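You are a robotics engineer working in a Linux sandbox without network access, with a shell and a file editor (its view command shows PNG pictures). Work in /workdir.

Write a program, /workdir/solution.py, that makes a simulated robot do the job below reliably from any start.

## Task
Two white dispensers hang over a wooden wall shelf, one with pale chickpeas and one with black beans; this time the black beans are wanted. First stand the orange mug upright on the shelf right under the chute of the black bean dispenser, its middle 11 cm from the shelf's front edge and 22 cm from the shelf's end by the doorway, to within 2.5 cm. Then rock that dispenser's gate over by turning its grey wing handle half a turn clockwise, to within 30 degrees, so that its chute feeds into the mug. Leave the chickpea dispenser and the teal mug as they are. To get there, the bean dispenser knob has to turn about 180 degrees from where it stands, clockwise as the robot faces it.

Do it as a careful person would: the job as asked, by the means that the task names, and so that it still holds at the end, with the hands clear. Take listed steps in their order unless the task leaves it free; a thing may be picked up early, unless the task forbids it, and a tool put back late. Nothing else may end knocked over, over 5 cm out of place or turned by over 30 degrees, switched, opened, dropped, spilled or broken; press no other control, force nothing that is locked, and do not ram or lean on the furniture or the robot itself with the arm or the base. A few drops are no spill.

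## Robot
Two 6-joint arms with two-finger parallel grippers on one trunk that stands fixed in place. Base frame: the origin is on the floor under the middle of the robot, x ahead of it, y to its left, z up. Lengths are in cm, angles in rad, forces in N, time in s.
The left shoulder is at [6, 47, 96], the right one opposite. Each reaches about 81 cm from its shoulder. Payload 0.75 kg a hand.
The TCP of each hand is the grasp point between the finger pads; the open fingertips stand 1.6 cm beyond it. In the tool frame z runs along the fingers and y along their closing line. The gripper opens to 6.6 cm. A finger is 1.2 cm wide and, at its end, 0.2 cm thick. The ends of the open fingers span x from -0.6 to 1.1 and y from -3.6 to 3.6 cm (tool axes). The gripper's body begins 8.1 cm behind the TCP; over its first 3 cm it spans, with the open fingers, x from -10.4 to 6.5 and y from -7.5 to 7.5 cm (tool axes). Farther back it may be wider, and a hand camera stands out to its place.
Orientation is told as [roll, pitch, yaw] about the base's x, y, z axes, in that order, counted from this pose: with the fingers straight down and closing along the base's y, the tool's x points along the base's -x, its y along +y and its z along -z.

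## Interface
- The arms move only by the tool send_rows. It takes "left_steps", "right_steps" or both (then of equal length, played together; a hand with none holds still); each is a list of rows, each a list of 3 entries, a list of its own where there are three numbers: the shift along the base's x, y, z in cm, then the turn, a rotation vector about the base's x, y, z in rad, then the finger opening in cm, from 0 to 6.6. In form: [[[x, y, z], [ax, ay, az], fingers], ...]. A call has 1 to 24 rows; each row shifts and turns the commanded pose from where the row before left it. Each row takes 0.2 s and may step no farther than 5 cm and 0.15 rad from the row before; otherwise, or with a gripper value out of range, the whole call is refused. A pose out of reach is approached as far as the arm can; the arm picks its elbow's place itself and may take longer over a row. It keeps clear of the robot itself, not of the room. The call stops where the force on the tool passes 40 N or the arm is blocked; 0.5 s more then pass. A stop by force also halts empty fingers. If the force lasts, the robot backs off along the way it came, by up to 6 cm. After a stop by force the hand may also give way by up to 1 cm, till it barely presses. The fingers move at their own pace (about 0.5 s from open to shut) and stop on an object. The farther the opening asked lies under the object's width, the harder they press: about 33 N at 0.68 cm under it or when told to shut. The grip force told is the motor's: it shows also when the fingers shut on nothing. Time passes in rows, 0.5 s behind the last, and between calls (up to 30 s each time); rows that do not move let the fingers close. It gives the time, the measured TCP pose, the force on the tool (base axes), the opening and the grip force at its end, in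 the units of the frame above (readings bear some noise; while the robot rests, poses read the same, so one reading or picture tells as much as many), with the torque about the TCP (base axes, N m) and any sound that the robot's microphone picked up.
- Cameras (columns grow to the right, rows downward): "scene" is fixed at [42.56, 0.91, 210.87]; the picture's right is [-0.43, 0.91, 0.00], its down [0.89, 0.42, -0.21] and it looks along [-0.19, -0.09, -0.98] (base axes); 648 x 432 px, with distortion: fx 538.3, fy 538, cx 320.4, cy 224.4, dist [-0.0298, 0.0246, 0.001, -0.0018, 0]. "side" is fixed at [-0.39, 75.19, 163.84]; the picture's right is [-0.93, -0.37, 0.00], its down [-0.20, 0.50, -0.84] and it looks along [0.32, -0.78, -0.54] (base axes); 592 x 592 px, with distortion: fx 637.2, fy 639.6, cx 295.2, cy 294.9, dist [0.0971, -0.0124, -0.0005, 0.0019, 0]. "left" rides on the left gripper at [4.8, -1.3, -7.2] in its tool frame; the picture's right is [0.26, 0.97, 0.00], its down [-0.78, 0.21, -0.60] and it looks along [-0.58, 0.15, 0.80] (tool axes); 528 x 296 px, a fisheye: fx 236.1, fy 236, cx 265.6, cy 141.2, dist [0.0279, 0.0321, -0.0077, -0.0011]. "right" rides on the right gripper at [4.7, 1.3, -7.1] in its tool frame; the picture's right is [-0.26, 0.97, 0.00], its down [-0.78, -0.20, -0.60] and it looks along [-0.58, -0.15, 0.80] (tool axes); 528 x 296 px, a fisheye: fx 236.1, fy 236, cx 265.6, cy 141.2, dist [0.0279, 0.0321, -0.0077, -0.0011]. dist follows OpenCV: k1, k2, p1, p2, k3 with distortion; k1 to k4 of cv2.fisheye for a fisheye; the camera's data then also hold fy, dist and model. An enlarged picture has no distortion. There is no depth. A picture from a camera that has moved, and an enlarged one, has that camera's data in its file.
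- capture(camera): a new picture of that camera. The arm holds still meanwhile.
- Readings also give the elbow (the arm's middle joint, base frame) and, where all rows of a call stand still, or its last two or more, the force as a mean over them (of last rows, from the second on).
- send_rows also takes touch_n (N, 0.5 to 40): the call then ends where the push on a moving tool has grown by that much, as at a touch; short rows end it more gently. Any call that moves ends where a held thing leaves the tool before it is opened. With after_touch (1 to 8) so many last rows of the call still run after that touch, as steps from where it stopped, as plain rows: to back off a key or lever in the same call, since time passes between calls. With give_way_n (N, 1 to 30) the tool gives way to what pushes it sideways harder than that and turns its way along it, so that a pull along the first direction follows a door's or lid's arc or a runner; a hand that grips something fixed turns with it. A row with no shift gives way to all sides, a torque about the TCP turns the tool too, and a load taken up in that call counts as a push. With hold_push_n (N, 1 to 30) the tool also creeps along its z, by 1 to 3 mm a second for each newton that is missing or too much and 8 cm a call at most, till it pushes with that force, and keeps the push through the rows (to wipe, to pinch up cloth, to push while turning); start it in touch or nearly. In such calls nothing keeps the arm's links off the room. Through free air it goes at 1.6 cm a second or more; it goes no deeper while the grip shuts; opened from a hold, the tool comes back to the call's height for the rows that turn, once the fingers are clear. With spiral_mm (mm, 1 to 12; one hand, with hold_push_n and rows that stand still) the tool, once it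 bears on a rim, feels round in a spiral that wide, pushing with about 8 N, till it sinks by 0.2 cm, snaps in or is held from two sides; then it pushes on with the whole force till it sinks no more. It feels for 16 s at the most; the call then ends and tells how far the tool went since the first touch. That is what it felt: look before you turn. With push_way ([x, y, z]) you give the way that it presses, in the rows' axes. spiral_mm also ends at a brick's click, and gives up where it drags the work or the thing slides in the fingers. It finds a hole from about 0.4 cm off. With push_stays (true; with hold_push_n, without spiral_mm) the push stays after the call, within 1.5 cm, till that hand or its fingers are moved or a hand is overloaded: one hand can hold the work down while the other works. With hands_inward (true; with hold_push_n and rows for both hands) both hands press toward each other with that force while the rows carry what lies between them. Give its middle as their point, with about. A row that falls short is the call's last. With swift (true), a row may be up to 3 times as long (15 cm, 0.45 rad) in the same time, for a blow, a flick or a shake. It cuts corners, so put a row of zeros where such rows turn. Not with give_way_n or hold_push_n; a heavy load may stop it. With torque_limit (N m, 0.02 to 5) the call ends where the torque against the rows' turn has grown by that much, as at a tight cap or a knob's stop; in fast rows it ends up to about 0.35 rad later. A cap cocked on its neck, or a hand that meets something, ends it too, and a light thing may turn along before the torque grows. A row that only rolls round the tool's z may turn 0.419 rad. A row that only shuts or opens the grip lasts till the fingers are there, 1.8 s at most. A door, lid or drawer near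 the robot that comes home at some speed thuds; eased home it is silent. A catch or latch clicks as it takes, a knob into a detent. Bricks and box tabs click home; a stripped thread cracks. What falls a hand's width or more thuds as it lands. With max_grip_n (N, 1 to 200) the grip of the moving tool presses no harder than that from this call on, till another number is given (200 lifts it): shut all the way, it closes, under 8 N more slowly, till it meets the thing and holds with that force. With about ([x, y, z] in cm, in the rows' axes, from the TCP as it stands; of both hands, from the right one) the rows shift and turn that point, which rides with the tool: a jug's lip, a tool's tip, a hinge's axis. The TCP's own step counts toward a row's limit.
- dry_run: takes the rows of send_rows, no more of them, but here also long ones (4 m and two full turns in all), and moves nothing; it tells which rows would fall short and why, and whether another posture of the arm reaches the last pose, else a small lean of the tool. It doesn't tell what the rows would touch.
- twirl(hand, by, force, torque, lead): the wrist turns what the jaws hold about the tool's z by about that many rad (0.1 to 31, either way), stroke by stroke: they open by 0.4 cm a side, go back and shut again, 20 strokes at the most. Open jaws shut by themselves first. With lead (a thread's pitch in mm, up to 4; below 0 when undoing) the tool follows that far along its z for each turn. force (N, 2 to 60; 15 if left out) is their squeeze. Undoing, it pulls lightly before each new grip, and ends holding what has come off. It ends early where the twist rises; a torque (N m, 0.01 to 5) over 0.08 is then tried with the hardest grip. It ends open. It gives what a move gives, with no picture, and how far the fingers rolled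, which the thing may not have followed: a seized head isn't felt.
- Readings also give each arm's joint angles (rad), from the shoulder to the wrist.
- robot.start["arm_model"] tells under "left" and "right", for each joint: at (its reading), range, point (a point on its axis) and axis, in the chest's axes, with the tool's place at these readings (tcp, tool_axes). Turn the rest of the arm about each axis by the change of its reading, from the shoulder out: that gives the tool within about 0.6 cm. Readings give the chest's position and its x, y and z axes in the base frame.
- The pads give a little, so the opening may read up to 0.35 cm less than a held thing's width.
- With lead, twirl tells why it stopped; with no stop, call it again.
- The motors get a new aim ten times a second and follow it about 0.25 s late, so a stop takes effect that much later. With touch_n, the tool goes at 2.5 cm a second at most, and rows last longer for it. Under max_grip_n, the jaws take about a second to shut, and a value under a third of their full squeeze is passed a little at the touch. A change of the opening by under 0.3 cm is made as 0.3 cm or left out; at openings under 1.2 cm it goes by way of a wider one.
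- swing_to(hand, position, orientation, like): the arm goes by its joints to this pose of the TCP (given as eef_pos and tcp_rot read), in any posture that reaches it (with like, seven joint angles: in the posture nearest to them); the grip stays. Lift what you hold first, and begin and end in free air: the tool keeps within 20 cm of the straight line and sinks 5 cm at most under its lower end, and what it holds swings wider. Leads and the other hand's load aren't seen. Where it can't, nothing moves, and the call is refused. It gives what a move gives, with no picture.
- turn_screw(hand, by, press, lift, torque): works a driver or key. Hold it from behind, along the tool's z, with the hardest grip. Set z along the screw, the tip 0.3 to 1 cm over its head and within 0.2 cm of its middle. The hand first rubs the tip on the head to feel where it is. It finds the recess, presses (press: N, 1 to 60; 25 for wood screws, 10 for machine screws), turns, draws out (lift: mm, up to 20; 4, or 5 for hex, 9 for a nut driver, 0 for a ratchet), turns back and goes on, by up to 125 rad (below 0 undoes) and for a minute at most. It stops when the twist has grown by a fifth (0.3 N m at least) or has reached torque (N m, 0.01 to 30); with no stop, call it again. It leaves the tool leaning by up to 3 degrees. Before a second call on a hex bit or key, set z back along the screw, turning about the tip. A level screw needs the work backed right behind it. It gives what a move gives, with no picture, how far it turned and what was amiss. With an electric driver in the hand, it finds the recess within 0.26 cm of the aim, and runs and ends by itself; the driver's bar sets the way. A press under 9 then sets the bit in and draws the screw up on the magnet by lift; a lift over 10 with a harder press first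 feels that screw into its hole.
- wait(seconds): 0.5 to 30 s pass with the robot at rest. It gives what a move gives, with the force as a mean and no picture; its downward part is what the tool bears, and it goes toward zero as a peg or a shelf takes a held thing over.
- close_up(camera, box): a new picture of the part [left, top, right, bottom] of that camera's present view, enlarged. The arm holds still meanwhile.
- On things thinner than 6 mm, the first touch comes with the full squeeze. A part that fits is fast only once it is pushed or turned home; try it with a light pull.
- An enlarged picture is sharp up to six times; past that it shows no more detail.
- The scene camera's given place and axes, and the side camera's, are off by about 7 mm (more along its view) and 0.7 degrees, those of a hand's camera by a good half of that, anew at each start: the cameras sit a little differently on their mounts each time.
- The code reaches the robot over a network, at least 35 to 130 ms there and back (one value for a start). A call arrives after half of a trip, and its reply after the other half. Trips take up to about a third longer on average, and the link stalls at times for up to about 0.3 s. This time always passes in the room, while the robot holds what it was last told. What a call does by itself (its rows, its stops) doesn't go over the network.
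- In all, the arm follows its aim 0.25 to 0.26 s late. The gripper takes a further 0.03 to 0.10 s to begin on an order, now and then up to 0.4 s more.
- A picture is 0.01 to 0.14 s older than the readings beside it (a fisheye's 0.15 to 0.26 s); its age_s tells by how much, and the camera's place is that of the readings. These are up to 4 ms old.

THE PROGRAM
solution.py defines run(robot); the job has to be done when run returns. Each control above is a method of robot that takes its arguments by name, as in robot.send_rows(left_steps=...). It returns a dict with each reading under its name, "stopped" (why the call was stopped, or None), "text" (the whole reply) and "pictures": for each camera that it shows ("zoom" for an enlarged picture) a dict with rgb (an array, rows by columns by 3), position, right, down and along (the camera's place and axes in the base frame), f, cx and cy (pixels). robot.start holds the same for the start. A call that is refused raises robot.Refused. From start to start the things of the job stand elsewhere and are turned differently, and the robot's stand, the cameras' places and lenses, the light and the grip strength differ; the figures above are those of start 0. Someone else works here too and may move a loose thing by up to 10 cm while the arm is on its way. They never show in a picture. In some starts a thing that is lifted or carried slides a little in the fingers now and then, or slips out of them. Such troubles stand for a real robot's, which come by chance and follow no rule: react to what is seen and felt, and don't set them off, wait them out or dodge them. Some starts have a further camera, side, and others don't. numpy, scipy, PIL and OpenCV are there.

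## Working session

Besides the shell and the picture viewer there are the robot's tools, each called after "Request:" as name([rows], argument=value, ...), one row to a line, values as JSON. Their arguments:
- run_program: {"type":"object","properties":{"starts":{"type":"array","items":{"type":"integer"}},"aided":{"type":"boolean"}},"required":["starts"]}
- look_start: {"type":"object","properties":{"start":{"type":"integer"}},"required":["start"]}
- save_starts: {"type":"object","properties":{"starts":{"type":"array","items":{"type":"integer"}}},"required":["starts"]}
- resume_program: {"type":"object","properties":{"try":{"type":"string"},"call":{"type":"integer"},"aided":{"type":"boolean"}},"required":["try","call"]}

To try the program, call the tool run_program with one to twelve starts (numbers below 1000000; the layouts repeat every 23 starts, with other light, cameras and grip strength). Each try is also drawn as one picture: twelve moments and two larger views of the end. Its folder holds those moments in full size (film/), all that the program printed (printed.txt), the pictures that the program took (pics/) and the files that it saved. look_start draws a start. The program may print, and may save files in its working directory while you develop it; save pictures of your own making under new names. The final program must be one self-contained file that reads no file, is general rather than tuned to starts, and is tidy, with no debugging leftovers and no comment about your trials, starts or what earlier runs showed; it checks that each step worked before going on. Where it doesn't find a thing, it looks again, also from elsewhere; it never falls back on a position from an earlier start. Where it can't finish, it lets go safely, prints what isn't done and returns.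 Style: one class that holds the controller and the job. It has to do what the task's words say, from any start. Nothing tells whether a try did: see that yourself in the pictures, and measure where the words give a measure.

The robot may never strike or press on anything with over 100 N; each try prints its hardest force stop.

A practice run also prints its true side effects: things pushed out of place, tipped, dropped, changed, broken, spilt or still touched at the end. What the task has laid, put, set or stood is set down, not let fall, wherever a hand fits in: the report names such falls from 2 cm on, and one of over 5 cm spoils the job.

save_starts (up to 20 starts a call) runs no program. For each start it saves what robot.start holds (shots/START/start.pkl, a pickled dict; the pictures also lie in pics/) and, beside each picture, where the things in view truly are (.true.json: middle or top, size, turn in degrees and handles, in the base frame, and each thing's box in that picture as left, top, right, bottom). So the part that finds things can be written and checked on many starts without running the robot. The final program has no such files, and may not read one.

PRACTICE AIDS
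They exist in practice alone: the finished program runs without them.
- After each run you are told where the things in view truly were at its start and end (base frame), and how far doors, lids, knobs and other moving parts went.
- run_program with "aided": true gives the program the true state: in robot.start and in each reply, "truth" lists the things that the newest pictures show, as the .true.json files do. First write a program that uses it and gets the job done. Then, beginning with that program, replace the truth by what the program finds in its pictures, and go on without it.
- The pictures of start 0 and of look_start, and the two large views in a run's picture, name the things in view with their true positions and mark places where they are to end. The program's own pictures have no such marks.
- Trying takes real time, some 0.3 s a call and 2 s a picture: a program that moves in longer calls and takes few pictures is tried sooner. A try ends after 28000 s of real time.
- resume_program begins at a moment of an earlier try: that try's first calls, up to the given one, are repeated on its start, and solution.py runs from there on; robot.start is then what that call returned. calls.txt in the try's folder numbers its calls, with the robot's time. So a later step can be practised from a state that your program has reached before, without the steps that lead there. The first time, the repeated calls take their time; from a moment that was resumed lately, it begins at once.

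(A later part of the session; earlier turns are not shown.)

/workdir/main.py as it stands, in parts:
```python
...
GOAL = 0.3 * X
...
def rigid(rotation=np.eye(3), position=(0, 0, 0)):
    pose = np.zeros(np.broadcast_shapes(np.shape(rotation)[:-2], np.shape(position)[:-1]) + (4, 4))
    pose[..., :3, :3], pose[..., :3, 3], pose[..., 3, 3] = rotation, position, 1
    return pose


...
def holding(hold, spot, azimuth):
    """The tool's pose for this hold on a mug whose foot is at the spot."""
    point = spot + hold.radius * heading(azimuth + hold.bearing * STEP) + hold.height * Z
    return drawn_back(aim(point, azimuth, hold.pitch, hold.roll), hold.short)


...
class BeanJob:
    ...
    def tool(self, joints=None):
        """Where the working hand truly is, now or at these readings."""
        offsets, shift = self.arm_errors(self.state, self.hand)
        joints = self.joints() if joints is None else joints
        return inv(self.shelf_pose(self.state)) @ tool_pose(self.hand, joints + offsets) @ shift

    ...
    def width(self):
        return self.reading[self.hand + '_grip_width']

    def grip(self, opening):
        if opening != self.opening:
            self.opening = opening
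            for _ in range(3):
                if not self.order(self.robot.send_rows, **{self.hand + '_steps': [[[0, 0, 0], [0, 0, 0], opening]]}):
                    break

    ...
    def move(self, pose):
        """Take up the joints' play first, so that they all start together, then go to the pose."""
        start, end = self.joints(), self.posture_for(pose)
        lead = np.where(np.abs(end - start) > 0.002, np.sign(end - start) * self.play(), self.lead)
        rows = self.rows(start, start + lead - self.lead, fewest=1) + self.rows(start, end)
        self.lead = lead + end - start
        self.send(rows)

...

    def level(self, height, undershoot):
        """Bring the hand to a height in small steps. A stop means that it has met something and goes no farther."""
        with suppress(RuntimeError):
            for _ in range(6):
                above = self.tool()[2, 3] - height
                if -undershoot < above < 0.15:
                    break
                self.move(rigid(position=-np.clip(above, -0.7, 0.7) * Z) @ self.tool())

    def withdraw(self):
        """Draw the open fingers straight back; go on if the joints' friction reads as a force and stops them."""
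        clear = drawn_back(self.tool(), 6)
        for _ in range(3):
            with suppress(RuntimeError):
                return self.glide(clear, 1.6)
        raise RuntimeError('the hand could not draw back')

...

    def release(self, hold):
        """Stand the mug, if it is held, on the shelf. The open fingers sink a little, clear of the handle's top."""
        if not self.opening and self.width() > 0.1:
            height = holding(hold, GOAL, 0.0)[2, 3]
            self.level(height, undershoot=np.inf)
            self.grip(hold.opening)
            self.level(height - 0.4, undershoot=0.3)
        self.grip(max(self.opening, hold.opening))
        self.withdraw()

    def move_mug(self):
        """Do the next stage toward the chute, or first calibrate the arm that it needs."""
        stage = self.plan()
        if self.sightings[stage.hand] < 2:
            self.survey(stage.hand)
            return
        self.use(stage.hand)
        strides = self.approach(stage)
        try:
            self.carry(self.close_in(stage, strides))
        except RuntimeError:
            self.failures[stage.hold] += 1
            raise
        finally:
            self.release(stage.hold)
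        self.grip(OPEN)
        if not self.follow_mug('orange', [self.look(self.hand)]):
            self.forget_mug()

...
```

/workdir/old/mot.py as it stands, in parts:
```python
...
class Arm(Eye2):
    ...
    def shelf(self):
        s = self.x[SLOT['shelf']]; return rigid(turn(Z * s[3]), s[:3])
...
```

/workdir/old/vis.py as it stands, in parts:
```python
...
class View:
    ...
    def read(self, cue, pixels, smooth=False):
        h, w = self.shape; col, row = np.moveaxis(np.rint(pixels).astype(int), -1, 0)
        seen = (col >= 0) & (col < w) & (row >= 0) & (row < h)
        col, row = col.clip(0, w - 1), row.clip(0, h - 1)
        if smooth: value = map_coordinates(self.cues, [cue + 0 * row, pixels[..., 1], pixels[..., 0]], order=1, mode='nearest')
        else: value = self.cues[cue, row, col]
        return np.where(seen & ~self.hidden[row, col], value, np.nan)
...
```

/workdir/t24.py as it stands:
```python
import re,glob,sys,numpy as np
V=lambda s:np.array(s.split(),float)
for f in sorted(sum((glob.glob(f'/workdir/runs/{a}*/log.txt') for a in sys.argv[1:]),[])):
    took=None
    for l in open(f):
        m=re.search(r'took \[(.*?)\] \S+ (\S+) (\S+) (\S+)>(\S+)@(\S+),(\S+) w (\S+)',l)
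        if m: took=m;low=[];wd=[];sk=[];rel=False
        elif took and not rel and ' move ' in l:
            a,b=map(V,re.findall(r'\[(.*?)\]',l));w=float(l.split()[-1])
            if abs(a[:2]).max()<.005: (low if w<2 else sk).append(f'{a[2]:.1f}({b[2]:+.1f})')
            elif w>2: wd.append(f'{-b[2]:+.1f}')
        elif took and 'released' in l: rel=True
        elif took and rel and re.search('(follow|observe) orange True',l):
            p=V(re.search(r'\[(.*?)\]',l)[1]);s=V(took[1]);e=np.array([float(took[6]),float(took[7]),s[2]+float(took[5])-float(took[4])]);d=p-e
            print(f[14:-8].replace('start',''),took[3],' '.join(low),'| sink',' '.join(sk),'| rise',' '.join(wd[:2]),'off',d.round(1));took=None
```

```bash
cd /workdir && cp main.py old/main_ctx5.py && python - <<'E'
s=open('main.py').read()
old=s[s.index("    def level(self"):s.index("    def withdraw(self")]
new='''    def level(self, height, undershoot):
        """Bring the hand to a height in small steps. If it is stopped, or sticks close by, it bears on something."""
        before = np.inf
        with suppress(RuntimeError):
            for _ in range(6):
                above = self.tool()[2, 3] - height
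                if -undershoot < above < 0.15 or abs(above) < 0.7 and abs(above - before) < 0.1:
                    break
                self.move(rigid(position=-np.clip(above, -0.7, 0.7) * Z) @ self.tool())
                before = above

'''
s=s.replace(old,new)
old=s[s.index("    def release(self"):s.index("    def move_mug(self")]
new='''    def release(self, hold):
        """Stand the mug, if it is held, on the shelf. In its handle, the open fingers sink clear of the top."""
        if not self.opening and self.width() > 0.1:
            height = holding(hold, GOAL, 0.0)[2, 3]
            self.level(height, undershoot=np.inf)
            self.grip(hold.opening)
            if hold.by_handle:
                self.level(height - 0.4, undershoot=0.3)
        self.grip(max(self.opening, hold.opening))
        self.withdraw()

'''
s=s.replace(old,new)
open('main.py','w').write(s)
E
sh mk.sh; awk 'length>120' main.py; python -c "import solution"; cat mk.sh
```

```text
#!/bin/sh
cd /workdir; cat main.py dev.py > solution.py
```

Request:
run_program(starts=[202,17,205,206,209])

```text
start 202: the program ran to its end; ended at 234 s after 133 calls; force stops 0; side effects: none; picture: runs/029_start202/film.png
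truly, at the start (base frame, cm): orange beaker middle [52.5, 4.4, 100.3], turned 90.0 degrees; dispenser shelf top [47.4, -1.0, 96.0], turned 90.0 degrees; bean dispenser knob middle [43.2, -15.0, 116.5], turned to 0.0 degrees (shut 0.0, open 360.0); teal beaker middle [49.6, 23.8, 100.3], turned -70.0 degrees; chickpea dispenser knob middle [43.2, 15.0, 116.5], turned to 0.0 degrees (shut 0.0, open 360.0); open bag of peanuts middle [31.0, 75.6, 85.7], turned 0.0 degrees; open bag of peanuts middle [18.0, 75.6, 85.7], turned 0.0 degrees
truly, at the end (base frame, cm): orange beaker middle [49.5, -13.5, 100.3], turned 62.0 degrees; dispenser shelf top [47.4, -1.0, 96.0], turned 90.0 degrees; bean dispenser knob middle [43.2, -15.0, 116.5], turned to 178.9 degrees (shut 0.0, open 360.0); teal beaker middle [49.6, 23.8, 100.3], turned -70.0 degrees; chickpea dispenser knob middle [43.2, 15.0, 116.5], turned to 0.0 degrees (shut 0.0, open 360.0); open bag of peanuts middle [31.0, 75.6, 85.7], turned 0.0 degrees; open bag of peanuts middle [18.0, 75.6, 85.7], turned 0.0 degrees
truly, parts that move: bean dispenser knob turns from 0 (shut) to 360 (open) degrees: 0 at the start, 0 to 178.9 on the way, 178.9 at the end; chickpea dispenser knob turns from 0 (shut) to 360 (open) degrees: 0 at the start, 0 to 0 on the way, 0 at the end; top left odds drawer slides from 0 (shut) to 188 (open) mm: 0 at the start, 0 to 0 on the way, 0 at the end; top right odds drawer slides from 0 (shut) to 188 (open) mm: 0 at the start, 0 to 0 on the way, 0 at the end
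  released w 3.41 room 3.1 F 31
Looking again: the mug is not where it was.
took [ 2.56  7.66 88.31] 1.6 L0 h-75/62n -14>-44@-0,-1 w 0.99 room 3.0 F 19
  released w 0.83 room 2.1 F 30
wing right [-0.38 -0.31 62.57] w 0.99 [-7.5   0.04 20.6 ]
  turned 179 w 0.99 F 15
end [-0.4  -0.24 62.49] teal [  0.02  40.39 289.89] 234s cpu 38

start 17: the program ran to its end; ended at 214 s after 125 calls; force stops 0; side effects: none; picture: runs/029_start17/film.png
truly, at the start (base frame, cm): orange beaker middle [49.6, 3.6, 100.3], turned 90.0 degrees; dispenser shelf top [52.4, 4.0, 96.0], turned 90.0 degrees; bean dispenser knob middle [48.2, -10.0, 116.5], turned to 0.0 degrees (shut 0.0, open 360.0); chickpea dispenser knob middle [48.2, 20.0, 116.5], turned to 0.0 degrees (shut 0.0, open 360.0); teal beaker middle [54.6, 25.1, 100.3], turned -70.0 degrees; open bag of peanuts middle [36.0, 80.6, 85.7], turned 0.0 degrees; open bag of peanuts middle [23.0, 80.6, 85.7], turned 0.0 degrees
truly, at the end (base frame, cm): orange beaker middle [54.0, -8.9, 100.3], turned 94.0 degrees; dispenser shelf top [52.4, 4.0, 96.0], turned 90.0 degrees; bean dispenser knob middle [48.2, -10.0, 116.5], turned to 179.1 degrees (shut 0.0, open 360.0); chickpea dispenser knob middle [48.2, 20.0, 116.5], turned to 0.0 degrees (shut 0.0, open 360.0); teal beaker middle [54.6, 25.1, 100.3], turned -70.0 degrees; open bag of peanuts middle [36.0, 80.6, 85.7], turned 0.0 degrees
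truly, parts that move: bean dispenser knob turns from 0 (shut) to 360 (open) degrees: 0 at the start, 0 to 179.1 on the way, 179.1 at the end; chickpea dispenser knob turns from 0 (shut) to 360 (open) degrees: 0 at the start, 0 to 0 on the way, 0 at the end; top left odds drawer slides from 0 (shut) to 188 (open) mm: 0 at the start, 0 to 0 on the way, 0 at the end; top right odds drawer slides from 0 (shut) to 188 (open) mm: 0 at the start, 0 to 0 on the way, 0 at the end
  released w 2.59 room 5.4 F 16
Looking again: the mug is not where it was.
took [-0.45  3.39 93.27] 1.2 L0 h-45/62n -40>-40@0,-1 w 1.01 room 2.9 F 18
  released w 0.97 room 2.3 F 23
wing right [ 0.12 -0.89 93.64] w 1.01 [-7.47  0.01 20.52]
  turned 179 w 1.01 F 20
end [ 0.11 -0.83 94.1 ] teal [  0.2   36.85 288.94] 214s cpu 33

start 205: the program ran to its end; ended at 190 s after 111 calls; force stops 0; side effects: none; picture: runs/029_start205/film.png
truly, at the start (base frame, cm): orange beaker middle [51.7, 7.5, 100.3], turned 90.0 degrees; dispenser shelf top [52.4, 4.0, 96.0], turned 90.0 degrees; bean dispenser knob middle [48.2, -10.0, 116.5], turned to 0.0 degrees (shut 0.0, open 360.0); teal beaker middle [54.6, 34.0, 100.3], turned -70.0 degrees; chickpea dispenser knob middle [48.2, 20.0, 116.5], turned to 0.0 degrees (shut 0.0, open 360.0); open bag of peanuts middle [36.0, 80.6, 85.7], turned 0.0 degrees; open bag of peanuts middle [23.0, 80.6, 85.7], turned 0.0 degrees
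truly, at the end (base frame, cm): orange beaker middle [53.0, -8.8, 100.3], turned 112.0 degrees; dispenser shelf top [52.4, 4.0, 96.0], turned 90.0 degrees; bean dispenser knob middle [48.2, -10.0, 116.5], turned to 179.3 degrees (shut 0.0, open 360.0); teal beaker middle [54.6, 34.0, 100.3], turned -70.0 degrees; chickpea dispenser knob middle [48.2, 20.0, 116.5], turned to 0.0 degrees (shut 0.0, open 360.0); open bag of peanuts middle [36.0, 80.6, 85.7], turned 0.0 degrees; open bag of peanuts middle [23.0, 80.6, 85.7], turned 0.0 degrees
truly, parts that move: bean dispenser knob turns from 0 (shut) to 360 (open) degrees: 0 at the start, 0 to 179.3 on the way, 179.3 at the end; chickpea dispenser knob turns from 0 (shut) to 360 (open) degrees: 0 at the start, 0 to 0 on the way, 0 at the end; top left odds drawer slides from 0 (shut) to 188 (open) mm: 0 at the start, 0 to 0 on the way, 0 at the end; top right odds drawer slides from 0 (shut) to 188 (open) mm: 0 at the start, 0 to 0 on the way, 0 at the end
took [-2.42 15.57 89.74] 2.0 L0 h-75/70f -15>0@1,-1 w 0.79 room 3.4 F 15
  released w 0.77 room 2.0 F 33
wing right [ -0.28  -0.66 112.61] w 0.99 [-7.5  -0.04 20.56]
  turned 179 w 0.99 F 24
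end [ -0.27  -0.61 111.86] teal [  0.01  45.44 289.46] 190s cpu 28

start 206: the program ran to its end; ended at 202 s after 115 calls; force stops 0; side effects: none; picture: runs/029_start206/film.png
truly, at the start (base frame, cm): orange beaker middle [48.7, 11.2, 100.3], turned 90.0 degrees; dispenser shelf top [52.4, 9.0, 96.0], turned 90.0 degrees; bean dispenser knob middle [48.2, -5.0, 116.5], turned to 0.0 degrees (shut 0.0, open 360.0); chickpea dispenser knob middle [48.2, 25.0, 116.5], turned to 0.0 degrees (shut 0.0, open 360.0); teal beaker middle [54.6, 35.6, 100.3], turned -70.0 degrees
truly, at the end (base frame, cm): orange beaker middle [53.4, -3.6, 100.3], turned 118.0 degrees; dispenser shelf top [52.4, 9.0, 96.0], turned 90.0 degrees; bean dispenser knob middle [48.2, -5.0, 116.5], turned to 179.4 degrees (shut 0.0, open 360.0); chickpea dispenser knob middle [48.2, 25.0, 116.5], turned to 0.0 degrees (shut 0.0, open 360.0); teal beaker middle [54.6, 35.6, 100.3], turned -70.0 degrees
truly, parts that move: bean dispenser knob turns from 0 (shut) to 360 (open) degrees: 0 at the start, 0 to 179.4 on the way, 179.4 at the end; chickpea dispenser knob turns from 0 (shut) to 360 (open) degrees: 0 at the start, 0 to 0 on the way, 0 at the end; top left odds drawer slides from 0 (shut) to 188 (open) mm: 0 at the start, 0 to 0 on the way, 0 at the end; top right odds drawer slides from 0 (shut) to 188 (open) mm: 0 at the start, 0 to 0 on the way, 0 at the end
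took [-5.23 13.82 90.68] 1.3 L0 h-60/70f -31>-1@1,-1 w 0.84 room 3.9 F 17
  released w 0.84 room 3.6 F 28
wing right [  0.19  -0.33 117.94] w 0.99 [-7.43 -0.08 20.37]
  turned 179 w 0.99 F 20
end [  0.27  -0.28 117.7 ] teal [  0.06  42.35 290.69] 202s cpu 30

start 209: the program ran to its end; ended at 425 s after 245 calls; force stops 0; side effects: none; picture: runs/029_start209/film.png
truly, at the start (base frame, cm): orange beaker middle [46.5, 25.9, 100.3], turned 90.0 degrees; dispenser shelf top [47.4, 19.0, 96.0], turned 90.0 degrees; bean dispenser knob middle [43.2, 5.0, 116.5], turned to 0.0 degrees (shut 0.0, open 360.0); chickpea dispenser knob middle [43.2, 35.0, 116.5], turned to 0.0 degrees (shut 0.0, open 360.0); teal beaker middle [49.6, 46.2, 100.3], turned -70.0 degrees
truly, at the end (base frame, cm): orange beaker middle [48.3, 5.9, 100.3], turned 141.0 degrees; dispenser shelf top [47.4, 19.0, 96.0], turned 90.0 degrees; bean dispenser knob middle [43.2, 5.0, 116.5], turned to 179.1 degrees (shut 0.0, open 360.0); chickpea dispenser knob middle [43.2, 35.0, 116.5], turned to 0.0 degrees (shut 0.0, open 360.0); teal beaker middle [49.6, 46.2, 100.3], turned -70.0 degrees
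truly, parts that move: bean dispenser knob turns from 0 (shut) to 360 (open) degrees: 0 at the start, -0.1 to 179.1 on the way, 179.1 at the end; chickpea dispenser knob turns from 0 (shut) to 360 (open) degrees: 0 at the start, 0 to 0 on the way, 0 at the end; top left odds drawer slides from 0 (shut) to 188 (open) mm: 0 at the start, 0 to 0 on the way, 0 at the end; top right odds drawer slides from 0 (shut) to 188 (open) mm: 0 at the start, 0 to 0 on the way, 0 at the end
  released w 2.59 room 7.6 F 13
Looking again: the mug is not where it was.
took [-4.63 10.3  90.89] 1.3 L0 h-60/70f -30>-0@1,-1 w 0.94 room 3.9 F 13
  released w 0.84 room 3.7 F 18
Looking again: the mug is not under the chute.
took [  1.45   0.46 130.96] 1.0 L0 h-15/55f -35>-35@1,-1 w 0.88 room 3.4 F 14
  released w 0.77 room 2.5 F 16
took [  2.75  -0.14 141.34] 1.0 L0 h-15/55f -24>-24@1,-1 w 0.91 room 3.5 F 15
  released w 0.91 room 2.6 F 19
wing left [  0.61  -0.31 139.95] w 0.98 [-7.44 -0.02 20.51]
  turned 179 w 1.01 F 19
end [  0.66  -0.34 139.9 ] teal [  0.26  42.87 289.43] 425s cpu 53
```

```bash
cd /workdir && python t24.py 029; grep -v "study\|evidence" runs/029_start209/log.txt | sed -n '/took/,$p' | cut -c1-150 | head -130
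```

```text
029_17 h-45/62n -0.7(+0.1) -0.7(-0.3) -0.3(-0.1) | sink -0.3(+0.2) | rise +0.4 +0.0 off [0.3 0.  0.9]
029_202 h-75/62n -0.7(-0.1) -0.7(-0.3) -0.4(-0.2) -0.2(-0.1) | sink -0.5(+0.5) 0.5(-0.1) | rise -0.2 +0.2 off [-0.4  0.7  2.7]
029_205 h-75/70f -0.7(+0.2) -0.4(-0.2) -0.2(-0.1) | sink -0.4(+0.3) 0.3(+0.0) | rise -1.9 -0.5 off [-1.3 -0.1  6.8]
029_206 h-60/70f -0.7(-0.1) -0.7(-0.1) | sink -0.6(-0.1) | rise +0.1 +0.2 off [-0.6  0.3 -2.7]
029_209 h-60/70f -0.7(-0.2) -0.7(+0.1) -0.3(-0.2) | sink -0.4(-0.1) | rise -0.2 +0.1 off [ 0.5  1.  10. ]
029_209 h-15/55f -0.7(-0.3) -0.7(+0.0) -0.5(-0.1) | sink -0.6(+0.6) 0.6(+0.0) | rise +0.1 +0.1 off [ 1.5  1.3 10. ]
029_209 h-15/55f -0.7(-0.3) -0.7(-0.1) -0.5(-0.0) | sink -0.4(+0.1) | rise +0.1 +0.2 off [-0.   0.4 -0.7]
90s took [-4.63 10.3  90.89] 1.3 L0 h-60/70f -30>-0@1,-1 w 0.94 room 3.9 F 13
93s     move [-0.05 -0.03  1.52] miss [-0.15 -0.12  0.49] 0.7 w 0.88
94s     move [-0.15 -0.12  0.49] miss [ 0.09  0.17 -0.01] 0.8 w 0.88
96s     move [ 0.09  0.17 -0.01] miss [ 0.04 -0.12 -0.14] 0.4 w 0.88
98s     move [ 0.04 -0.12 -0.14] miss [-0.01 -0.07 -0.22] 0.3 w 0.88
100s     move [-0.01 -0.07 -0.22] miss [ 0.02  0.1  -0.29] 0.4 w 0.88
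106s    rows end q [ 0.69 -0.09  2.28 -2.38  0.38 -0.69]
106s     move [ 0.27 -1.89 -0.14] miss [-0.03  0.05  0.14] 0.3 w 0.88
111s    rows end q [ 0.77 -0.03  2.21 -2.07  0.47 -0.91]
111s     move [ 0.24 -1.83 -0.01] miss [-0.12 -0.11  0.2 ] 0.5 w 0.88
114s    rows end q [ 0.83  0.01  2.15 -1.89  0.56 -1.04]
114s     move [ 0.15 -1.4   0.07] miss [ 0.03  0.02 -0.12] 0.3 w 0.88
117s    rows end q [ 0.88  0.07  2.09 -1.8   0.64 -1.07]
117s     move [ 0.18 -1.38 -0.06] miss [-0.1  -0.1   0.16] 0.2 w 0.88
120s    rows end q [ 0.93  0.12  2.   -1.68  0.73 -1.16]
120s     move [ 0.06 -1.5   0.23] miss [ 0.    0.04 -0.04] 0.3 w 0.88
124s    rows end q [ 0.97  0.18  1.93 -1.61  0.81 -1.19]
124s     move [ 0.22 -1.41 -0.01] miss [ 0.01 -0.04  0.02] 0.4 w 0.88
127s    rows end q [ 1.    0.24  1.83 -1.53  0.87 -1.23]
127s     move [ 0.23 -1.46  0.  ] miss [-0.05  0.03 -0.11] 0.3 w 0.88
130s    rows end q [ 1.03  0.3   1.74 -1.47  0.95 -1.27]
130s     move [ 0.17 -1.39 -0.12] miss [-0.05 -0.01  0.06] 0.3 w 0.88
131s     move [-0.05 -0.01  0.06] miss [ 0.04  0.11 -0.  ] 0.4 w 0.88
133s     move [ 0.04  0.11 -0.  ] miss [0.1  0.05 0.22] 0.4 w 0.84
135s     move [0.1  0.05 0.22] miss [-0.05 -0.02  0.03] 0.4 w 0.84
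137s     move [ 0.   0.  -0.7] miss [ 0.03 -0.09 -0.24] 0.3 w 0.84
139s     move [ 0.   0.  -0.7] miss [ 0.02 -0.06  0.05] 0.2 w 0.84
140s     move [ 0.    0.   -0.26] miss [-0.09 -0.07 -0.24] 0.3 w 0.84
143s     move [ 0.    0.   -0.41] miss [-0.01  0.01 -0.13] 0.1 w 2.62
145s     move [-1.41  0.01  0.51] miss [-0.07  0.04  0.16] 0.2 w 2.62
147s     move [-1.48  0.05  0.67] miss [-0.03 -0.05 -0.1 ] 0.5 w 2.62
149s     move [-1.44 -0.04  0.41] miss [-0.09 -0.03 -0.06] 0.4 w 2.62
151s     move [-1.5  -0.02  0.45] miss [ 0.2   0.11 -0.17] 0.5 w 2.62
151s   released w 0.84 room 3.7 F 18
154s  follow orange True [  1.54   0.02 130.87]
154s turn plan left 1 37 [ 1.  0. -0.] [[ 1.2   0.3   1.47  1.51 -1.2   1.74]
 [ 1.21  0.33  1.44  1.52 -1.22 -1.42]]
166s     move [ 1.12 -0.15  0.19] miss [-0.04 -0.06  0.08] 0.4 w 6.61
168s     move [ 1.08 -0.21  0.27] miss [ 0.08 -0.    0.03] 0.5 w 6.61
170s     move [ 1.21 -0.15  0.22] miss [-0.1  -0.06 -0.1 ] 0.4 w 6.61
173s     move [ 1.47 -0.02 -0.07] miss [0.02 0.05 0.05] 0.2 w 6.61
175s     move [ 1.49  0.03 -0.03] miss [-0.02 -0.03  0.02] 0.3 w 6.61
176s  follow orange True [  1.19   0.42 129.51]
176s  observe orange True [  1.19   0.42 129.51]
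179s     move [-1.5  -0.01  0.01] miss [-0.14  0.04  0.08] 0.4 w 6.61
181s     move [-1.64  0.04  0.09] miss [ 0.09 -0.02 -0.22] 0.4 w 6.61
183s     move [-1.41 -0.03 -0.21] miss [0.01 0.06 0.04] 0.2 w 6.61
185s     move [-1.49  0.05  0.05] miss [ 0.1  -0.01 -0.07] 0.3 w 6.61
185s survey left
191s  follow teal True [  0.27  42.88 289.45]
191s  observe teal True [  0.27  42.88 289.45]
191s  follow orange False [  1.19   0.42 129.51]??
191s  observe orange False [1.19 0.6  2.19]?
191s  follow orange False [1.19 0.6  2.19]?
191s  observe orange True [  1.24   0.48 129.75]
191s plan [  1.24   0.48 129.75] 1.0 L0 h-15/55f -35>-35@1,-1 3s
205s  follow orange True [  1.38   0.37 130.96]
208s     move [ 0.45 -0.38 -1.8 ] miss [0.02 0.06 0.12] 0.3 w 3.81
210s  follow orange True [  1.46   0.35 131.01]
212s     move [ 0.45 -0.35 -1.8 ] miss [ 0.06  0.04 -0.05] 0.5 w 3.81
213s  follow orange True [  1.45   0.32 131.08]
216s     move [ 0.46 -0.32 -1.83] miss [0.06 0.01 0.07] 0.4 w 3.81
217s  follow orange True [  1.54   0.37 131.51]
220s     move [ 0.47 -0.29 -1.8 ] miss [-0.03 -0.09  0.03] 0.3 w 3.81
221s  follow orange True [  1.5    0.37 131.29]
224s     move [ 0.43 -0.4  -1.78] miss [ 0.06  0.14 -0.24] 0.3 w 3.81
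226s  follow orange True [  1.43   0.4  131.21]
228s     move [ 0.8  -0.47 -0.7 ] miss [ 0.05 -0.08  0.12] 0.4 w 3.81
230s     move [ 0.85 -0.54 -0.58] miss [0.   0.05 0.09] 0.2 w 3.81
231s  follow orange True [  1.45   0.46 130.96]
234s     move [ 0.72 -0.54 -0.6 ] miss [-0.   -0.05  0.03] 0.3 w 3.81
236s     move [ 0.72 -0.59 -0.56] miss [ 0.01 -0.01  0.02] 0.3 w 3.81
237s took [  1.45   0.46 130.96] 1.0 L0 h-15/55f -35>-35@1,-1 w 0.88 room 3.4 F 14
239s     move [-0.13  0.03  1.46] miss [-0.11 -0.06  0.51] 0.6 w 0.8
241s     move [-0.11 -0.06  0.51] miss [-0.07 -0.13 -0.16] 0.4 w 0.91
243s     move [-0.09 -0.22 -0.16] miss [0.23 0.05 0.08] 0.3 w 0.8
244s     move [ 0.21 -0.04  0.08] miss [ 0.07  0.07 -0.21] 0.4 w 0.8
246s     move [ 0.05 -0.03 -0.21] miss [-0.03  0.09 -0.07] 0.3 w 0.8
248s     move [-0.09 -0.04 -0.07] miss [-0.02 -0.04 -0.  ] 0.1 w 0.8
249s     move [-0.08 -0.18 -0.  ] miss [-0.07 -0.06  0.02] 0.2 w 0.77
251s     move [-0.14 -0.2   0.02] miss [-0.03 -0.02  0.06] 0.1 w 0.77
253s     move [-0.09 -0.16  0.06] miss [-0.03  0.06 -0.02] 0.3 w 0.77
254s     move [-0.09 -0.07 -0.02] miss [ 0.13  0.17 -0.01] 0.3 w 0.77
256s     move [ 0.08  0.04 -0.01] miss [ 0.08  0.06 -0.05] 0.3 w 0.77
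258s     move [ 0.   0.  -0.7] miss [ 0.03 -0.04 -0.33] 0.1 w 0.77
260s     move [ 0.   0.  -0.7] miss [-0.03  0.08  0.01] 0.1 w 0.77
261s     move [ 0.    0.   -0.47] miss [ 0.    0.05 -0.09] 0.3 w 0.73
265s     move [ 0.    0.   -0.55] miss [ 0.05 -0.17  0.63] 0.9 w 3.85
267s     move [0.   0.   0.63] miss [-0.04  0.12  0.03] 0.3 w 3.85
269s     move [-1.    0.71  0.87] miss [-0.12 -0.21 -0.07] 0.2 w 3.85
271s     move [-1.12  0.49  0.8 ] miss [-0.03  0.08 -0.1 ] 0.2 w 3.85
274s     move [-1.03  0.79  0.77] miss [ 0.1   0.13 -0.22] 0.4 w 3.85
276s     move [-0.9   0.84  0.64] miss [-0.02 -0.01 -0.09] 0.5 w 3.85
276s   released w 0.77 room 2.5 F 16
278s  follow orange True [  2.55   0.29 140.99]
278s plan [  2.55   0.29 140.99] 1.0 L0 h-15/55f -24>-24@1,-1 3s
289s  follow orange True [  2.58   0.07 141.49]
293s     move [ 0.96 -0.5  -1.89] miss [0.18 0.08 0.05] 0.5 w 3.81
294s  follow orange True [  2.54   0.02 141.4 ]
297s     move [ 0.99 -0.48 -1.87] miss [-0.03  0.01 -0.09] 0.4 w 3.81
298s  follow orange True [  2.63  -0.01 141.24]
301s     move [ 1.01 -0.43 -1.86] miss [ 0.05 -0.04  0.16] 0.5 w 3.81
302s  follow orange True [  2.68  -0.08 141.24]
306s    rows end q [ 0.92  0.07  1.85 -0.91  0.55 -2.03]
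306s     move [ 1.06 -0.4  -1.76] miss [-0.02  0.06  0.  ] 0.4 w 3.81
307s  follow orange True [  2.73  -0.11 141.19]
310s     move [ 1.7  -0.65 -1.27] miss [ 0.09 -0.05  0.03] 0.2 w 3.81
311s  follow orange True [  2.75  -0.14 141.34]
314s     move [ 0.88 -0.41 -0.6 ] miss [-0.08 -0.08  0.09] 0.4 w 3.81
315s     move [ 0.79 -0.49 -0.52] miss [ 0.01  0.   -0.01] 0.3 w 3.81
316s took [  2.75  -0.14 141.34] 1.0 L0 h-15/55f -24>-24@1,-1 w 0.91 room 3.5 F 15
319s     move [-0.06  0.08  1.43] miss [-0.05 -0.01  0.47] 0.4 w 0.91
320s     move [-0.05 -0.01  0.47] miss [-0.08  0.01 -0.16] 0.2 w 0.91
322s     move [-0.27 -0.04 -0.16] miss [-0.08 -0.11  0.01] 0.3 w 0.91
324s     move [-0.27 -0.16  0.01] miss [ 0.07 -0.05  0.18] 0.3 w 0.91
325s     move [-0.12 -0.1   0.18] miss [ 0.04 -0.01 -0.01] 0.1 w 0.91
327s     move [-0.14 -0.05 -0.01] miss [-0.01 -0.14  0.1 ] 0.3 w 0.91
329s     move [-0.19 -0.18  0.1 ] miss [-0.09 -0.08 -0.03] 0.2 w 0.91
330s     move [-0.28 -0.12 -0.03] miss [ 0.14  0.24 -0.07] 0.3 w 0.91
332s     move [-0.05  0.19 -0.07] miss [ 0.02 -0.04 -0.19] 0.5 w 0.91
334s     move [-0.17 -0.09 -0.19] miss [ 0.11 -0.03  0.07] 0.4 w 0.91
335s     move [-0.08 -0.08  0.07] miss [ 0.03 -0.01  0.06] 0.3 w 0.91
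337s     move [ 0.   0.  -0.7] miss [ 0.03  0.01 -0.33] 0.3 w 0.91
339s     move [ 0.   0.  -0.7] miss [ 0.01  0.02 -0.09] 0.2 w 0.91
341s     move [ 0.    0.   -0.47] miss [-0.03  0.07 -0.04] 0.1 w 0.91
344s     move [ 0.   0.  -0.4] miss [-0.02 -0.15  0.12] 0.5 w 3.81
347s     move [-1.13  0.51  0.85] miss [-0.09  0.14 -0.05] 0.1 w 3.81
349s     move [-1.22  0.65  0.8 ] miss [-0.11 -0.07 -0.21] 0.1 w 3.81
351s     move [-1.23  0.43  0.64] miss [ 0.14  0.1  -0.05] 0.4 w 3.81
353s     move [-0.98  0.61  0.8 ] miss [-0.05  0.03 -0.06] 0.5 w 3.81
```

```bash
cd /workdir && cp main.py solution.py && md5sum solution.py && grep -n -i "truth\|open(\|pickle\|debug\|dbg\|trial\|start [0-9]" solution.py
```

```text
555c0307baa7d86a03032df5d834f450  solution.py
530:            trials = np.vstack([mean, self.rng.multivariate_normal(mean, spread, count)])
531:            shift = np.einsum('mik,tk->tmi', slope, trials)
536:            best = trials[np.argsort(0.5 * np.square(offset + trials @ ways).sum(1) - score)[:30]]
```

Request:
run_program(starts=[300,301,302,303,304,305,306,307,308,309,310,311])

```text
start 300: the program ran to its end; ended at 193 s after 110 calls; force stops 0; side effects: none; picture: runs/030_start300/film.png
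truly, at the start (base frame, cm): orange beaker middle [48.7, 6.5, 100.3], turned 90.0 degrees; dispenser shelf top [52.4, 4.0, 96.0], turned 90.0 degrees; bean dispenser knob middle [48.2, -10.0, 116.5], turned to 0.0 degrees (shut 0.0, open 360.0); chickpea dispenser knob middle [48.2, 20.0, 116.5], turned to 0.0 degrees (shut 0.0, open 360.0); teal beaker middle [54.6, 22.8, 100.3], turned -70.0 degrees; open bag of peanuts middle [36.0, 80.6, 85.7], turned 0.0 degrees; open bag of peanuts middle [23.0, 80.6, 85.7], turned 0.0 degrees
truly, at the end (base frame, cm): orange beaker middle [55.0, -8.7, 100.3], turned 63.0 degrees; dispenser shelf top [52.4, 4.0, 96.0], turned 90.0 degrees; bean dispenser knob middle [48.2, -10.0, 116.5], turned to 178.7 degrees (shut 0.0, open 360.0); chickpea dispenser knob middle [48.2, 20.0, 116.5], turned to 0.0 degrees (shut 0.0, open 360.0); teal beaker middle [54.6, 22.8, 100.3], turned -70.0 degrees; open bag of peanuts middle [36.0, 80.6, 85.7], turned 0.0 degrees; open bag of peanuts middle [23.0, 80.6, 85.7], turned 0.0 degrees
truly, parts that move: bean dispenser knob turns from 0 (shut) to 360 (open) degrees: 0 at the start, 0 to 178.7 on the way, 178.7 at the end; chickpea dispenser knob turns from 0 (shut) to 360 (open) degrees: 0 at the start, 0 to 0 on the way, 0 at the end; top left odds drawer slides from 0 (shut) to 188 (open) mm: 0 at the start, 0 to 0 on the way, 0 at the end; top right odds drawer slides from 0 (shut) to 188 (open) mm: 0 at the start, 0 to 0 on the way, 0 at the end

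start 301: the program ran to its end; ended at 200 s after 103 calls; force stops 0; side effects: none; picture: runs/030_start301/film.png
truly, at the start (base frame, cm): orange beaker middle [46.5, 25.9, 100.3], turned 90.0 degrees; dispenser shelf top [47.4, 19.0, 96.0], turned 90.0 degrees; bean dispenser knob middle [43.2, 5.0, 116.5], turned to 0.0 degrees (shut 0.0, open 360.0); chickpea dispenser knob middle [43.2, 35.0, 116.5], turned to 0.0 degrees (shut 0.0, open 360.0); teal beaker middle [49.6, 46.2, 100.3], turned -70.0 degrees
truly, at the end (base frame, cm): orange beaker middle [48.4, 5.5, 100.3], turned 98.0 degrees; dispenser shelf top [47.4, 19.0, 96.0], turned 90.0 degrees; bean dispenser knob middle [43.2, 5.0, 116.5], turned to 179.4 degrees (shut 0.0, open 360.0); chickpea dispenser knob middle [43.2, 35.0, 116.5], turned to 0.0 degrees (shut 0.0, open 360.0); teal beaker middle [49.6, 46.2, 100.3], turned -70.0 degrees
truly, parts that move: bean dispenser knob turns from 0 (shut) to 360 (open) degrees: 0 at the start, 0 to 179.4 on the way, 179.4 at the end; chickpea dispenser knob turns from 0 (shut) to 360 (open) degrees: 0 at the start, 0 to 0 on the way, 0 at the end; top left odds drawer slides from 0 (shut) to 188 (open) mm: 0 at the start, 0 to 0 on the way, 0 at the end; top right odds drawer slides from 0 (shut) to 188 (open) mm: 0 at the start, 0 to 0 on the way, 0 at the end

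start 302: the program ran to its end; ended at 178 s after 105 calls; force stops 0; side effects: none; picture: runs/030_start302/film.png
truly, at the start (base frame, cm): orange beaker middle [52.4, -1.1, 100.3], turned 90.0 degrees; dispenser shelf top [52.4, 4.0, 96.0], turned 90.0 degrees; bean dispenser knob middle [48.2, -10.0, 116.5], turned to 0.0 degrees (shut 0.0, open 360.0); chickpea dispenser knob middle [48.2, 20.0, 116.5], turned to 0.0 degrees (shut 0.0, open 360.0); teal beaker middle [58.4, 18.3, 100.3], turned -70.0 degrees; open bag of peanuts middle [36.0, 80.6, 85.7], turned 0.0 degrees; open bag of peanuts middle [23.0, 80.6, 85.7], turned 0.0 degrees
truly, at the end (base frame, cm): orange beaker middle [54.0, -8.6, 100.3], turned 92.0 degrees; dispenser shelf top [52.4, 4.0, 96.0], turned 90.0 degrees; bean dispenser knob middle [48.2, -10.0, 116.5], turned to 179.4 degrees (shut 0.0, open 360.0); chickpea dispenser knob middle [48.2, 20.0, 116.5], turned to 0.0 degrees (shut 0.0, open 360.0); teal beaker middle [58.4, 18.3, 100.3], turned -70.0 degrees; open bag of peanuts middle [36.0, 80.6, 85.7], turned 0.0 degrees; open bag of peanuts middle [23.0, 80.6, 85.7], turned 0.0 degrees
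truly, parts that move: bean dispenser knob turns from 0 (shut) to 360 (open) degrees: 0 at the start, 0 to 179.4 on the way, 179.4 at the end; chickpea dispenser knob turns from 0 (shut) to 360 (open) degrees: 0 at the start, 0 to 0 on the way, 0 at the end; top left odds drawer slides from 0 (shut) to 188 (open) mm: 0 at the start, 0 to 0 on the way, 0 at the end; top right odds drawer slides from 0 (shut) to 188 (open) mm: 0 at the start, 0 to 0 on the way, 0 at the end

start 303: the program ran to its end; ended at 230 s after 128 calls; force stops 0; side effects: none; picture: runs/030_start303/film.png
truly, at the start (base frame, cm): orange beaker middle [48.6, 14.2, 100.3], turned 90.0 degrees; dispenser shelf top [52.4, 9.0, 96.0], turned 90.0 degrees; bean dispenser knob middle [48.2, -5.0, 116.5], turned to 0.0 degrees (shut 0.0, open 360.0); chickpea dispenser knob middle [48.2, 25.0, 116.5], turned to 0.0 degrees (shut 0.0, open 360.0); teal beaker middle [54.6, 34.1, 100.3], turned -70.0 degrees
truly, at the end (base frame, cm): orange beaker middle [54.4, -3.4, 100.3], turned 87.0 degrees; dispenser shelf top [52.4, 9.0, 96.0], turned 90.0 degrees; bean dispenser knob middle [48.2, -5.0, 116.5], turned to 179.0 degrees (shut 0.0, open 360.0); chickpea dispenser knob middle [48.2, 25.0, 116.5], turned to 0.0 degrees (shut 0.0, open 360.0); teal beaker middle [54.6, 34.1, 100.3], turned -70.0 degrees
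truly, parts that move: bean dispenser knob turns from 0 (shut) to 360 (open) degrees: 0 at the start, 0 to 179 on the way, 179 at the end; chickpea dispenser knob turns from 0 (shut) to 360 (open) degrees: 0 at the start, 0 to 0 on the way, 0 at the end; top left odds drawer slides from 0 (shut) to 188 (open) mm: 0 at the start, 0 to 0 on the way, 0 at the end; top right odds drawer slides from 0 (shut) to 188 (open) mm: 0 at the start, 0 to 0 on the way, 0 at the end
Looking again: the mug is not where it was.

start 304: the program ran to its end; ended at 177 s after 99 calls; force stops 0; side effects: none; picture: runs/030_start304/film.png
truly, at the start (base frame, cm): orange beaker middle [48.0, 24.0, 100.3], turned 90.0 degrees; dispenser shelf top [47.4, 19.0, 96.0], turned 90.0 degrees; bean dispenser knob middle [43.2, 5.0, 116.5], turned to 0.0 degrees (shut 0.0, open 360.0); chickpea dispenser knob middle [43.2, 35.0, 116.5], turned to 0.0 degrees (shut 0.0, open 360.0); teal beaker middle [49.6, 41.3, 100.3], turned -70.0 degrees
truly, at the end (base frame, cm): orange beaker middle [48.9, 5.6, 100.3], turned 109.0 degrees; dispenser shelf top [47.4, 19.0, 96.0], turned 90.0 degrees; bean dispenser knob middle [43.2, 5.0, 116.5], turned to 179.7 degrees (shut 0.0, open 360.0); chickpea dispenser knob middle [43.2, 35.0, 116.5], turned to 0.0 degrees (shut 0.0, open 360.0); teal beaker middle [49.6, 41.3, 100.3], turned -70.0 degrees
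truly, parts that move: bean dispenser knob turns from 0 (shut) to 360 (open) degrees: 0 at the start, 0 to 179.7 on the way, 179.7 at the end; chickpea dispenser knob turns from 0 (shut) to 360 (open) degrees: 0 at the start, 0 to 0 on the way, 0 at the end; top left odds drawer slides from 0 (shut) to 188 (open) mm: 0 at the start, 0 to 0 on the way, 0 at the end; top right odds drawer slides from 0 (shut) to 188 (open) mm: 0 at the start, 0 to 0 on the way, 0 at the end

start 305: the program ran to its end; ended at 202 s after 115 calls; force stops 0; side effects: none; picture: runs/030_start305/film.png
truly, at the start (base frame, cm): orange beaker middle [53.0, 20.3, 100.3], turned 90.0 degrees; dispenser shelf top [52.4, 14.0, 96.0], turned 90.0 degrees; bean dispenser knob middle [48.2, 0.0, 116.5], turned to 0.0 degrees (shut 0.0, open 360.0); chickpea dispenser knob middle [48.2, 30.0, 116.5], turned to 0.0 degrees (shut 0.0, open 360.0); teal beaker middle [54.6, 39.7, 100.3], turned -70.0 degrees
truly, at the end (base frame, cm): orange beaker middle [53.8, 1.4, 100.3], turned 105.0 degrees; dispenser shelf top [52.4, 14.0, 96.0], turned 90.0 degrees; bean dispenser knob middle [48.2, 0.0, 116.5], turned to 179.6 degrees (shut 0.0, open 360.0); chickpea dispenser knob middle [48.2, 30.0, 116.5], turned to 0.0 degrees (shut 0.0, open 360.0); teal beaker middle [54.6, 39.7, 100.3], turned -70.0 degrees
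truly, parts that move: bean dispenser knob turns from 0 (shut) to 360 (open) degrees: 0 at the start, 0 to 179.6 on the way, 179.6 at the end; chickpea dispenser knob turns from 0 (shut) to 360 (open) degrees: 0 at the start, 0 to 0 on the way, 0 at the end; top left odds drawer slides from 0 (shut) to 188 (open) mm: 0 at the start, 0 to 0 on the way, 0 at the end; top right odds drawer slides from 0 (shut) to 188 (open) mm: 0 at the start, 0 to 0 on the way, 0 at the end
Looking again: the mug is not where it was.

start 306: the program ran to its end; ended at 328 s after 196 calls; force stops 0; side effects: none; picture: runs/030_start306/film.png
truly, at the start (base frame, cm): orange beaker middle [55.0, 2.0, 100.3], turned 90.0 degrees; dispenser shelf top [52.4, -1.0, 96.0], turned 90.0 degrees; bean dispenser knob middle [48.2, -15.0, 116.5], turned to 0.0 degrees (shut 0.0, open 360.0); chickpea dispenser knob middle [48.2, 15.0, 116.5], turned to 0.0 degrees (shut 0.0, open 360.0); teal beaker middle [54.6, 19.7, 100.3], turned -70.0 degrees; open bag of peanuts middle [36.0, 75.6, 85.7], turned 0.0 degrees; open bag of peanuts middle [23.0, 75.6, 85.7], turned 0.0 degrees; open bag of peanuts middle [10.0, 75.6, 85.7], turned 0.0 degrees
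truly, at the end (base frame, cm): orange beaker middle [53.6, -14.3, 100.3], turned 120.0 degrees; dispenser shelf top [52.4, -1.0, 96.0], turned 90.0 degrees; bean dispenser knob middle [48.2, -15.0, 116.5], turned to 179.2 degrees (shut 0.0, open 360.0); chickpea dispenser knob middle [48.2, 15.0, 116.5], turned to 0.0 degrees (shut 0.0, open 360.0); teal beaker middle [54.6, 19.7, 100.3], turned -70.0 degrees; open bag of peanuts middle [36.0, 75.6, 85.7], turned 0.0 degrees; open bag of peanuts middle [23.0, 75.6, 85.7], turned 0.0 degrees
truly, parts that move: bean dispenser knob turns from 0 (shut) to 360 (open) degrees: 0 at the start, 0 to 179.2 on the way, 179.2 at the end; chickpea dispenser knob turns from 0 (shut) to 360 (open) degrees: 0 at the start, 0 to 0 on the way, 0 at the end; top left odds drawer slides from 0 (shut) to 188 (open) mm: 0 at the start, 0 to 0 on the way, 0 at the end; top right odds drawer slides from 0 (shut) to 188 (open) mm: 0 at the start, 0 to 0 on the way, 0 at the end
Looking again: there is no way to carry the mug.

start 307: the program ran to its end; ended at 208 s after 115 calls; force stops 0; side effects: none; picture: runs/030_start307/film.png
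truly, at the start (base frame, cm): orange beaker middle [42.0, 3.2, 100.3], turned 90.0 degrees; dispenser shelf top [47.4, -1.0, 96.0], turned 90.0 degrees; bean dispenser knob middle [43.2, -15.0, 116.5], turned to 0.0 degrees (shut 0.0, open 360.0); chickpea dispenser knob middle [43.2, 15.0, 116.5], turned to 0.0 degrees (shut 0.0, open 360.0); teal beaker middle [49.6, 21.4, 100.3], turned -70.0 degrees; open bag of peanuts middle [31.0, 75.6, 85.7], turned 0.0 degrees; open bag of peanuts middle [18.0, 75.6, 85.7], turned 0.0 degrees
truly, at the end (base frame, cm): orange beaker middle [50.0, -13.2, 100.3], turned 64.0 degrees; dispenser shelf top [47.4, -1.0, 96.0], turned 90.0 degrees; bean dispenser knob middle [43.2, -15.0, 116.5], turned to 179.7 degrees (shut 0.0, open 360.0); chickpea dispenser knob middle [43.2, 15.0, 116.5], turned to 0.0 degrees (shut 0.0, open 360.0); teal beaker middle [49.6, 21.4, 100.3], turned -70.0 degrees; open bag of peanuts middle [31.0, 75.6, 85.7], turned 0.0 degrees; open bag of peanuts middle [18.0, 75.6, 85.7], turned 0.0 degrees
truly, parts that move: bean dispenser knob turns from 0 (shut) to 360 (open) degrees: 0 at the start, 0 to 179.7 on the way, 179.7 at the end; chickpea dispenser knob turns from 0 (shut) to 360 (open) degrees: 0 at the start, 0 to 0 on the way, 0 at the end; top left odds drawer slides from 0 (shut) to 188 (open) mm: 0 at the start, 0 to 0 on the way, 0 at the end; top right odds drawer slides from 0 (shut) to 188 (open) mm: 0 at the start, 0 to 0 on the way, 0 at the end

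start 308: the program ran to its end; ended at 193 s after 109 calls; force stops 0; side effects: none; picture: runs/030_start308/film.png
truly, at the start (base frame, cm): orange beaker middle [42.3, 12.3, 100.3], turned 90.0 degrees; dispenser shelf top [47.4, 9.0, 96.0], turned 90.0 degrees; bean dispenser knob middle [43.2, -5.0, 116.5], turned to 0.0 degrees (shut 0.0, open 360.0); chickpea dispenser knob middle [43.2, 25.0, 116.5], turned to 0.0 degrees (shut 0.0, open 360.0); teal beaker middle [49.6, 37.1, 100.3], turned -70.0 degrees
truly, at the end (base frame, cm): orange beaker middle [48.4, -3.4, 100.3], turned 119.0 degrees; dispenser shelf top [47.4, 9.0, 96.0], turned 90.0 degrees; bean dispenser knob middle [43.2, -5.0, 116.5], turned to 179.6 degrees (shut 0.0, open 360.0); chickpea dispenser knob middle [43.2, 25.0, 116.5], turned to 0.0 degrees (shut 0.0, open 360.0); teal beaker middle [49.6, 37.1, 100.3], turned -70.0 degrees
truly, parts that move: bean dispenser knob turns from 0 (shut) to 360 (open) degrees: 0 at the start, 0 to 179.6 on the way, 179.6 at the end; chickpea dispenser knob turns from 0 (shut) to 360 (open) degrees: 0 at the start, 0 to 0 on the way, 0 at the end; top left odds drawer slides from 0 (shut) to 188 (open) mm: 0 at the start, 0 to 0 on the way, 0 at the end; top right odds drawer slides from 0 (shut) to 188 (open) mm: 0 at the start, 0 to 0 on the way, 0 at the end

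start 309: the program ran to its end; ended at 189 s after 109 calls; force stops 0; side effects: none; picture: runs/030_start309/film.png
truly, at the start (base frame, cm): orange beaker middle [57.9, 3.3, 100.3], turned 90.0 degrees; dispenser shelf top [52.4, 9.0, 96.0], turned 90.0 degrees; bean dispenser knob middle [48.2, -5.0, 116.5], turned to 0.0 degrees (shut 0.0, open 360.0); chickpea dispenser knob middle [48.2, 25.0, 116.5], turned to 0.0 degrees (shut 0.0, open 360.0); teal beaker middle [51.5, 23.3, 100.3], turned -70.0 degrees
truly, at the end (base frame, cm): orange beaker middle [55.3, -4.2, 100.3], turned 49.0 degrees; dispenser shelf top [52.4, 9.0, 96.0], turned 90.0 degrees; bean dispenser knob middle [48.2, -5.0, 116.5], turned to 179.4 degrees (shut 0.0, open 360.0); chickpea dispenser knob middle [48.2, 25.0, 116.5], turned to 0.0 degrees (shut 0.0, open 360.0); teal beaker middle [51.5, 23.3, 100.3], turned -70.0 degrees
truly, parts that move: bean dispenser knob turns from 0 (shut) to 360 (open) degrees: 0 at the start, 0 to 179.4 on the way, 179.4 at the end; chickpea dispenser knob turns from 0 (shut) to 360 (open) degrees: 0 at the start, 0 to 0 on the way, 0 at the end; top left odds drawer slides from 0 (shut) to 188 (open) mm: 0 at the start, 0 to 0 on the way, 0 at the end; top right odds drawer slides from 0 (shut) to 188 (open) mm: 0 at the start, 0 to 0 on the way, 0 at the end

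start 310: the program ran to its end; ended at 173 s after 90 calls; force stops 0; side effects: none; picture: runs/030_start310/film.png
truly, at the start (base frame, cm): orange beaker middle [57.2, -1.2, 100.3], turned 45.0 degrees; dispenser shelf top [68.2, 1.1, 96.0], turned 45.0 degrees; bean dispenser knob middle [55.3, -5.8, 116.5], turned to 0.0 degrees (shut 0.0, open 360.0)
truly, at the end (base frame, cm): orange beaker middle [60.4, -9.4, 100.3], turned 61.0 degrees; dispenser shelf top [68.2, 1.1, 96.0], turned 45.0 degrees; bean dispenser knob middle [55.3, -5.8, 116.5], turned to 179.2 degrees (shut 0.0, open 360.0)
truly, parts that move: bean dispenser knob turns from 0 (shut) to 360 (open) degrees: 0 at the start, 0 to 179.2 on the way, 179.2 at the end; chickpea dispenser knob turns from 0 (shut) to 360 (open) degrees: 0 at the start, 0 to 0 on the way, 0 at the end; top right odds drawer slides from 0 (shut) to 188 (open) mm: 0 at the start, 0 to 0 on the way, 0 at the end; top left odds drawer slides from 0 (shut) to 188 (open) mm: 0 at the start, 0 to 0 on the way, 0 at the end

start 311: the program ran to its end; ended at 251 s after 143 calls; force stops 0; side effects: none; picture: runs/030_start311/film.png
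truly, at the start (base frame, cm): orange beaker middle [68.6, -54.7, 100.3], turned 45.0 degrees; dispenser shelf top [68.2, -48.4, 96.0], turned 45.0 degrees; bean dispenser knob middle [55.3, -55.3, 116.5], turned to 0.0 degrees (shut 0.0, open 360.0)
truly, at the end (base frame, cm): orange beaker middle [59.7, -58.7, 100.3], turned 87.0 degrees; dispenser shelf top [68.2, -48.4, 96.0], turned 45.0 degrees; bean dispenser knob middle [55.3, -55.3, 116.5], turned to 180.1 degrees (shut 0.0, open 360.0)
truly, parts that move: bean dispenser knob turns from 0 (shut) to 360 (open) degrees: 0 at the start, 0 to 180.1 on the way, 180.1 at the end; chickpea dispenser knob turns from 0 (shut) to 360 (open) degrees: 0 at the start, 0 to 0 on the way, 0 at the end; top left odds drawer slides from 0 (shut) to 188 (open) mm: 0 at the start, 0 to 0 on the way, 0 at the end; top right odds drawer slides from 0 (shut) to 188 (open) mm: 0 at the start, 0 to 0 on the way, 0 at the end
```

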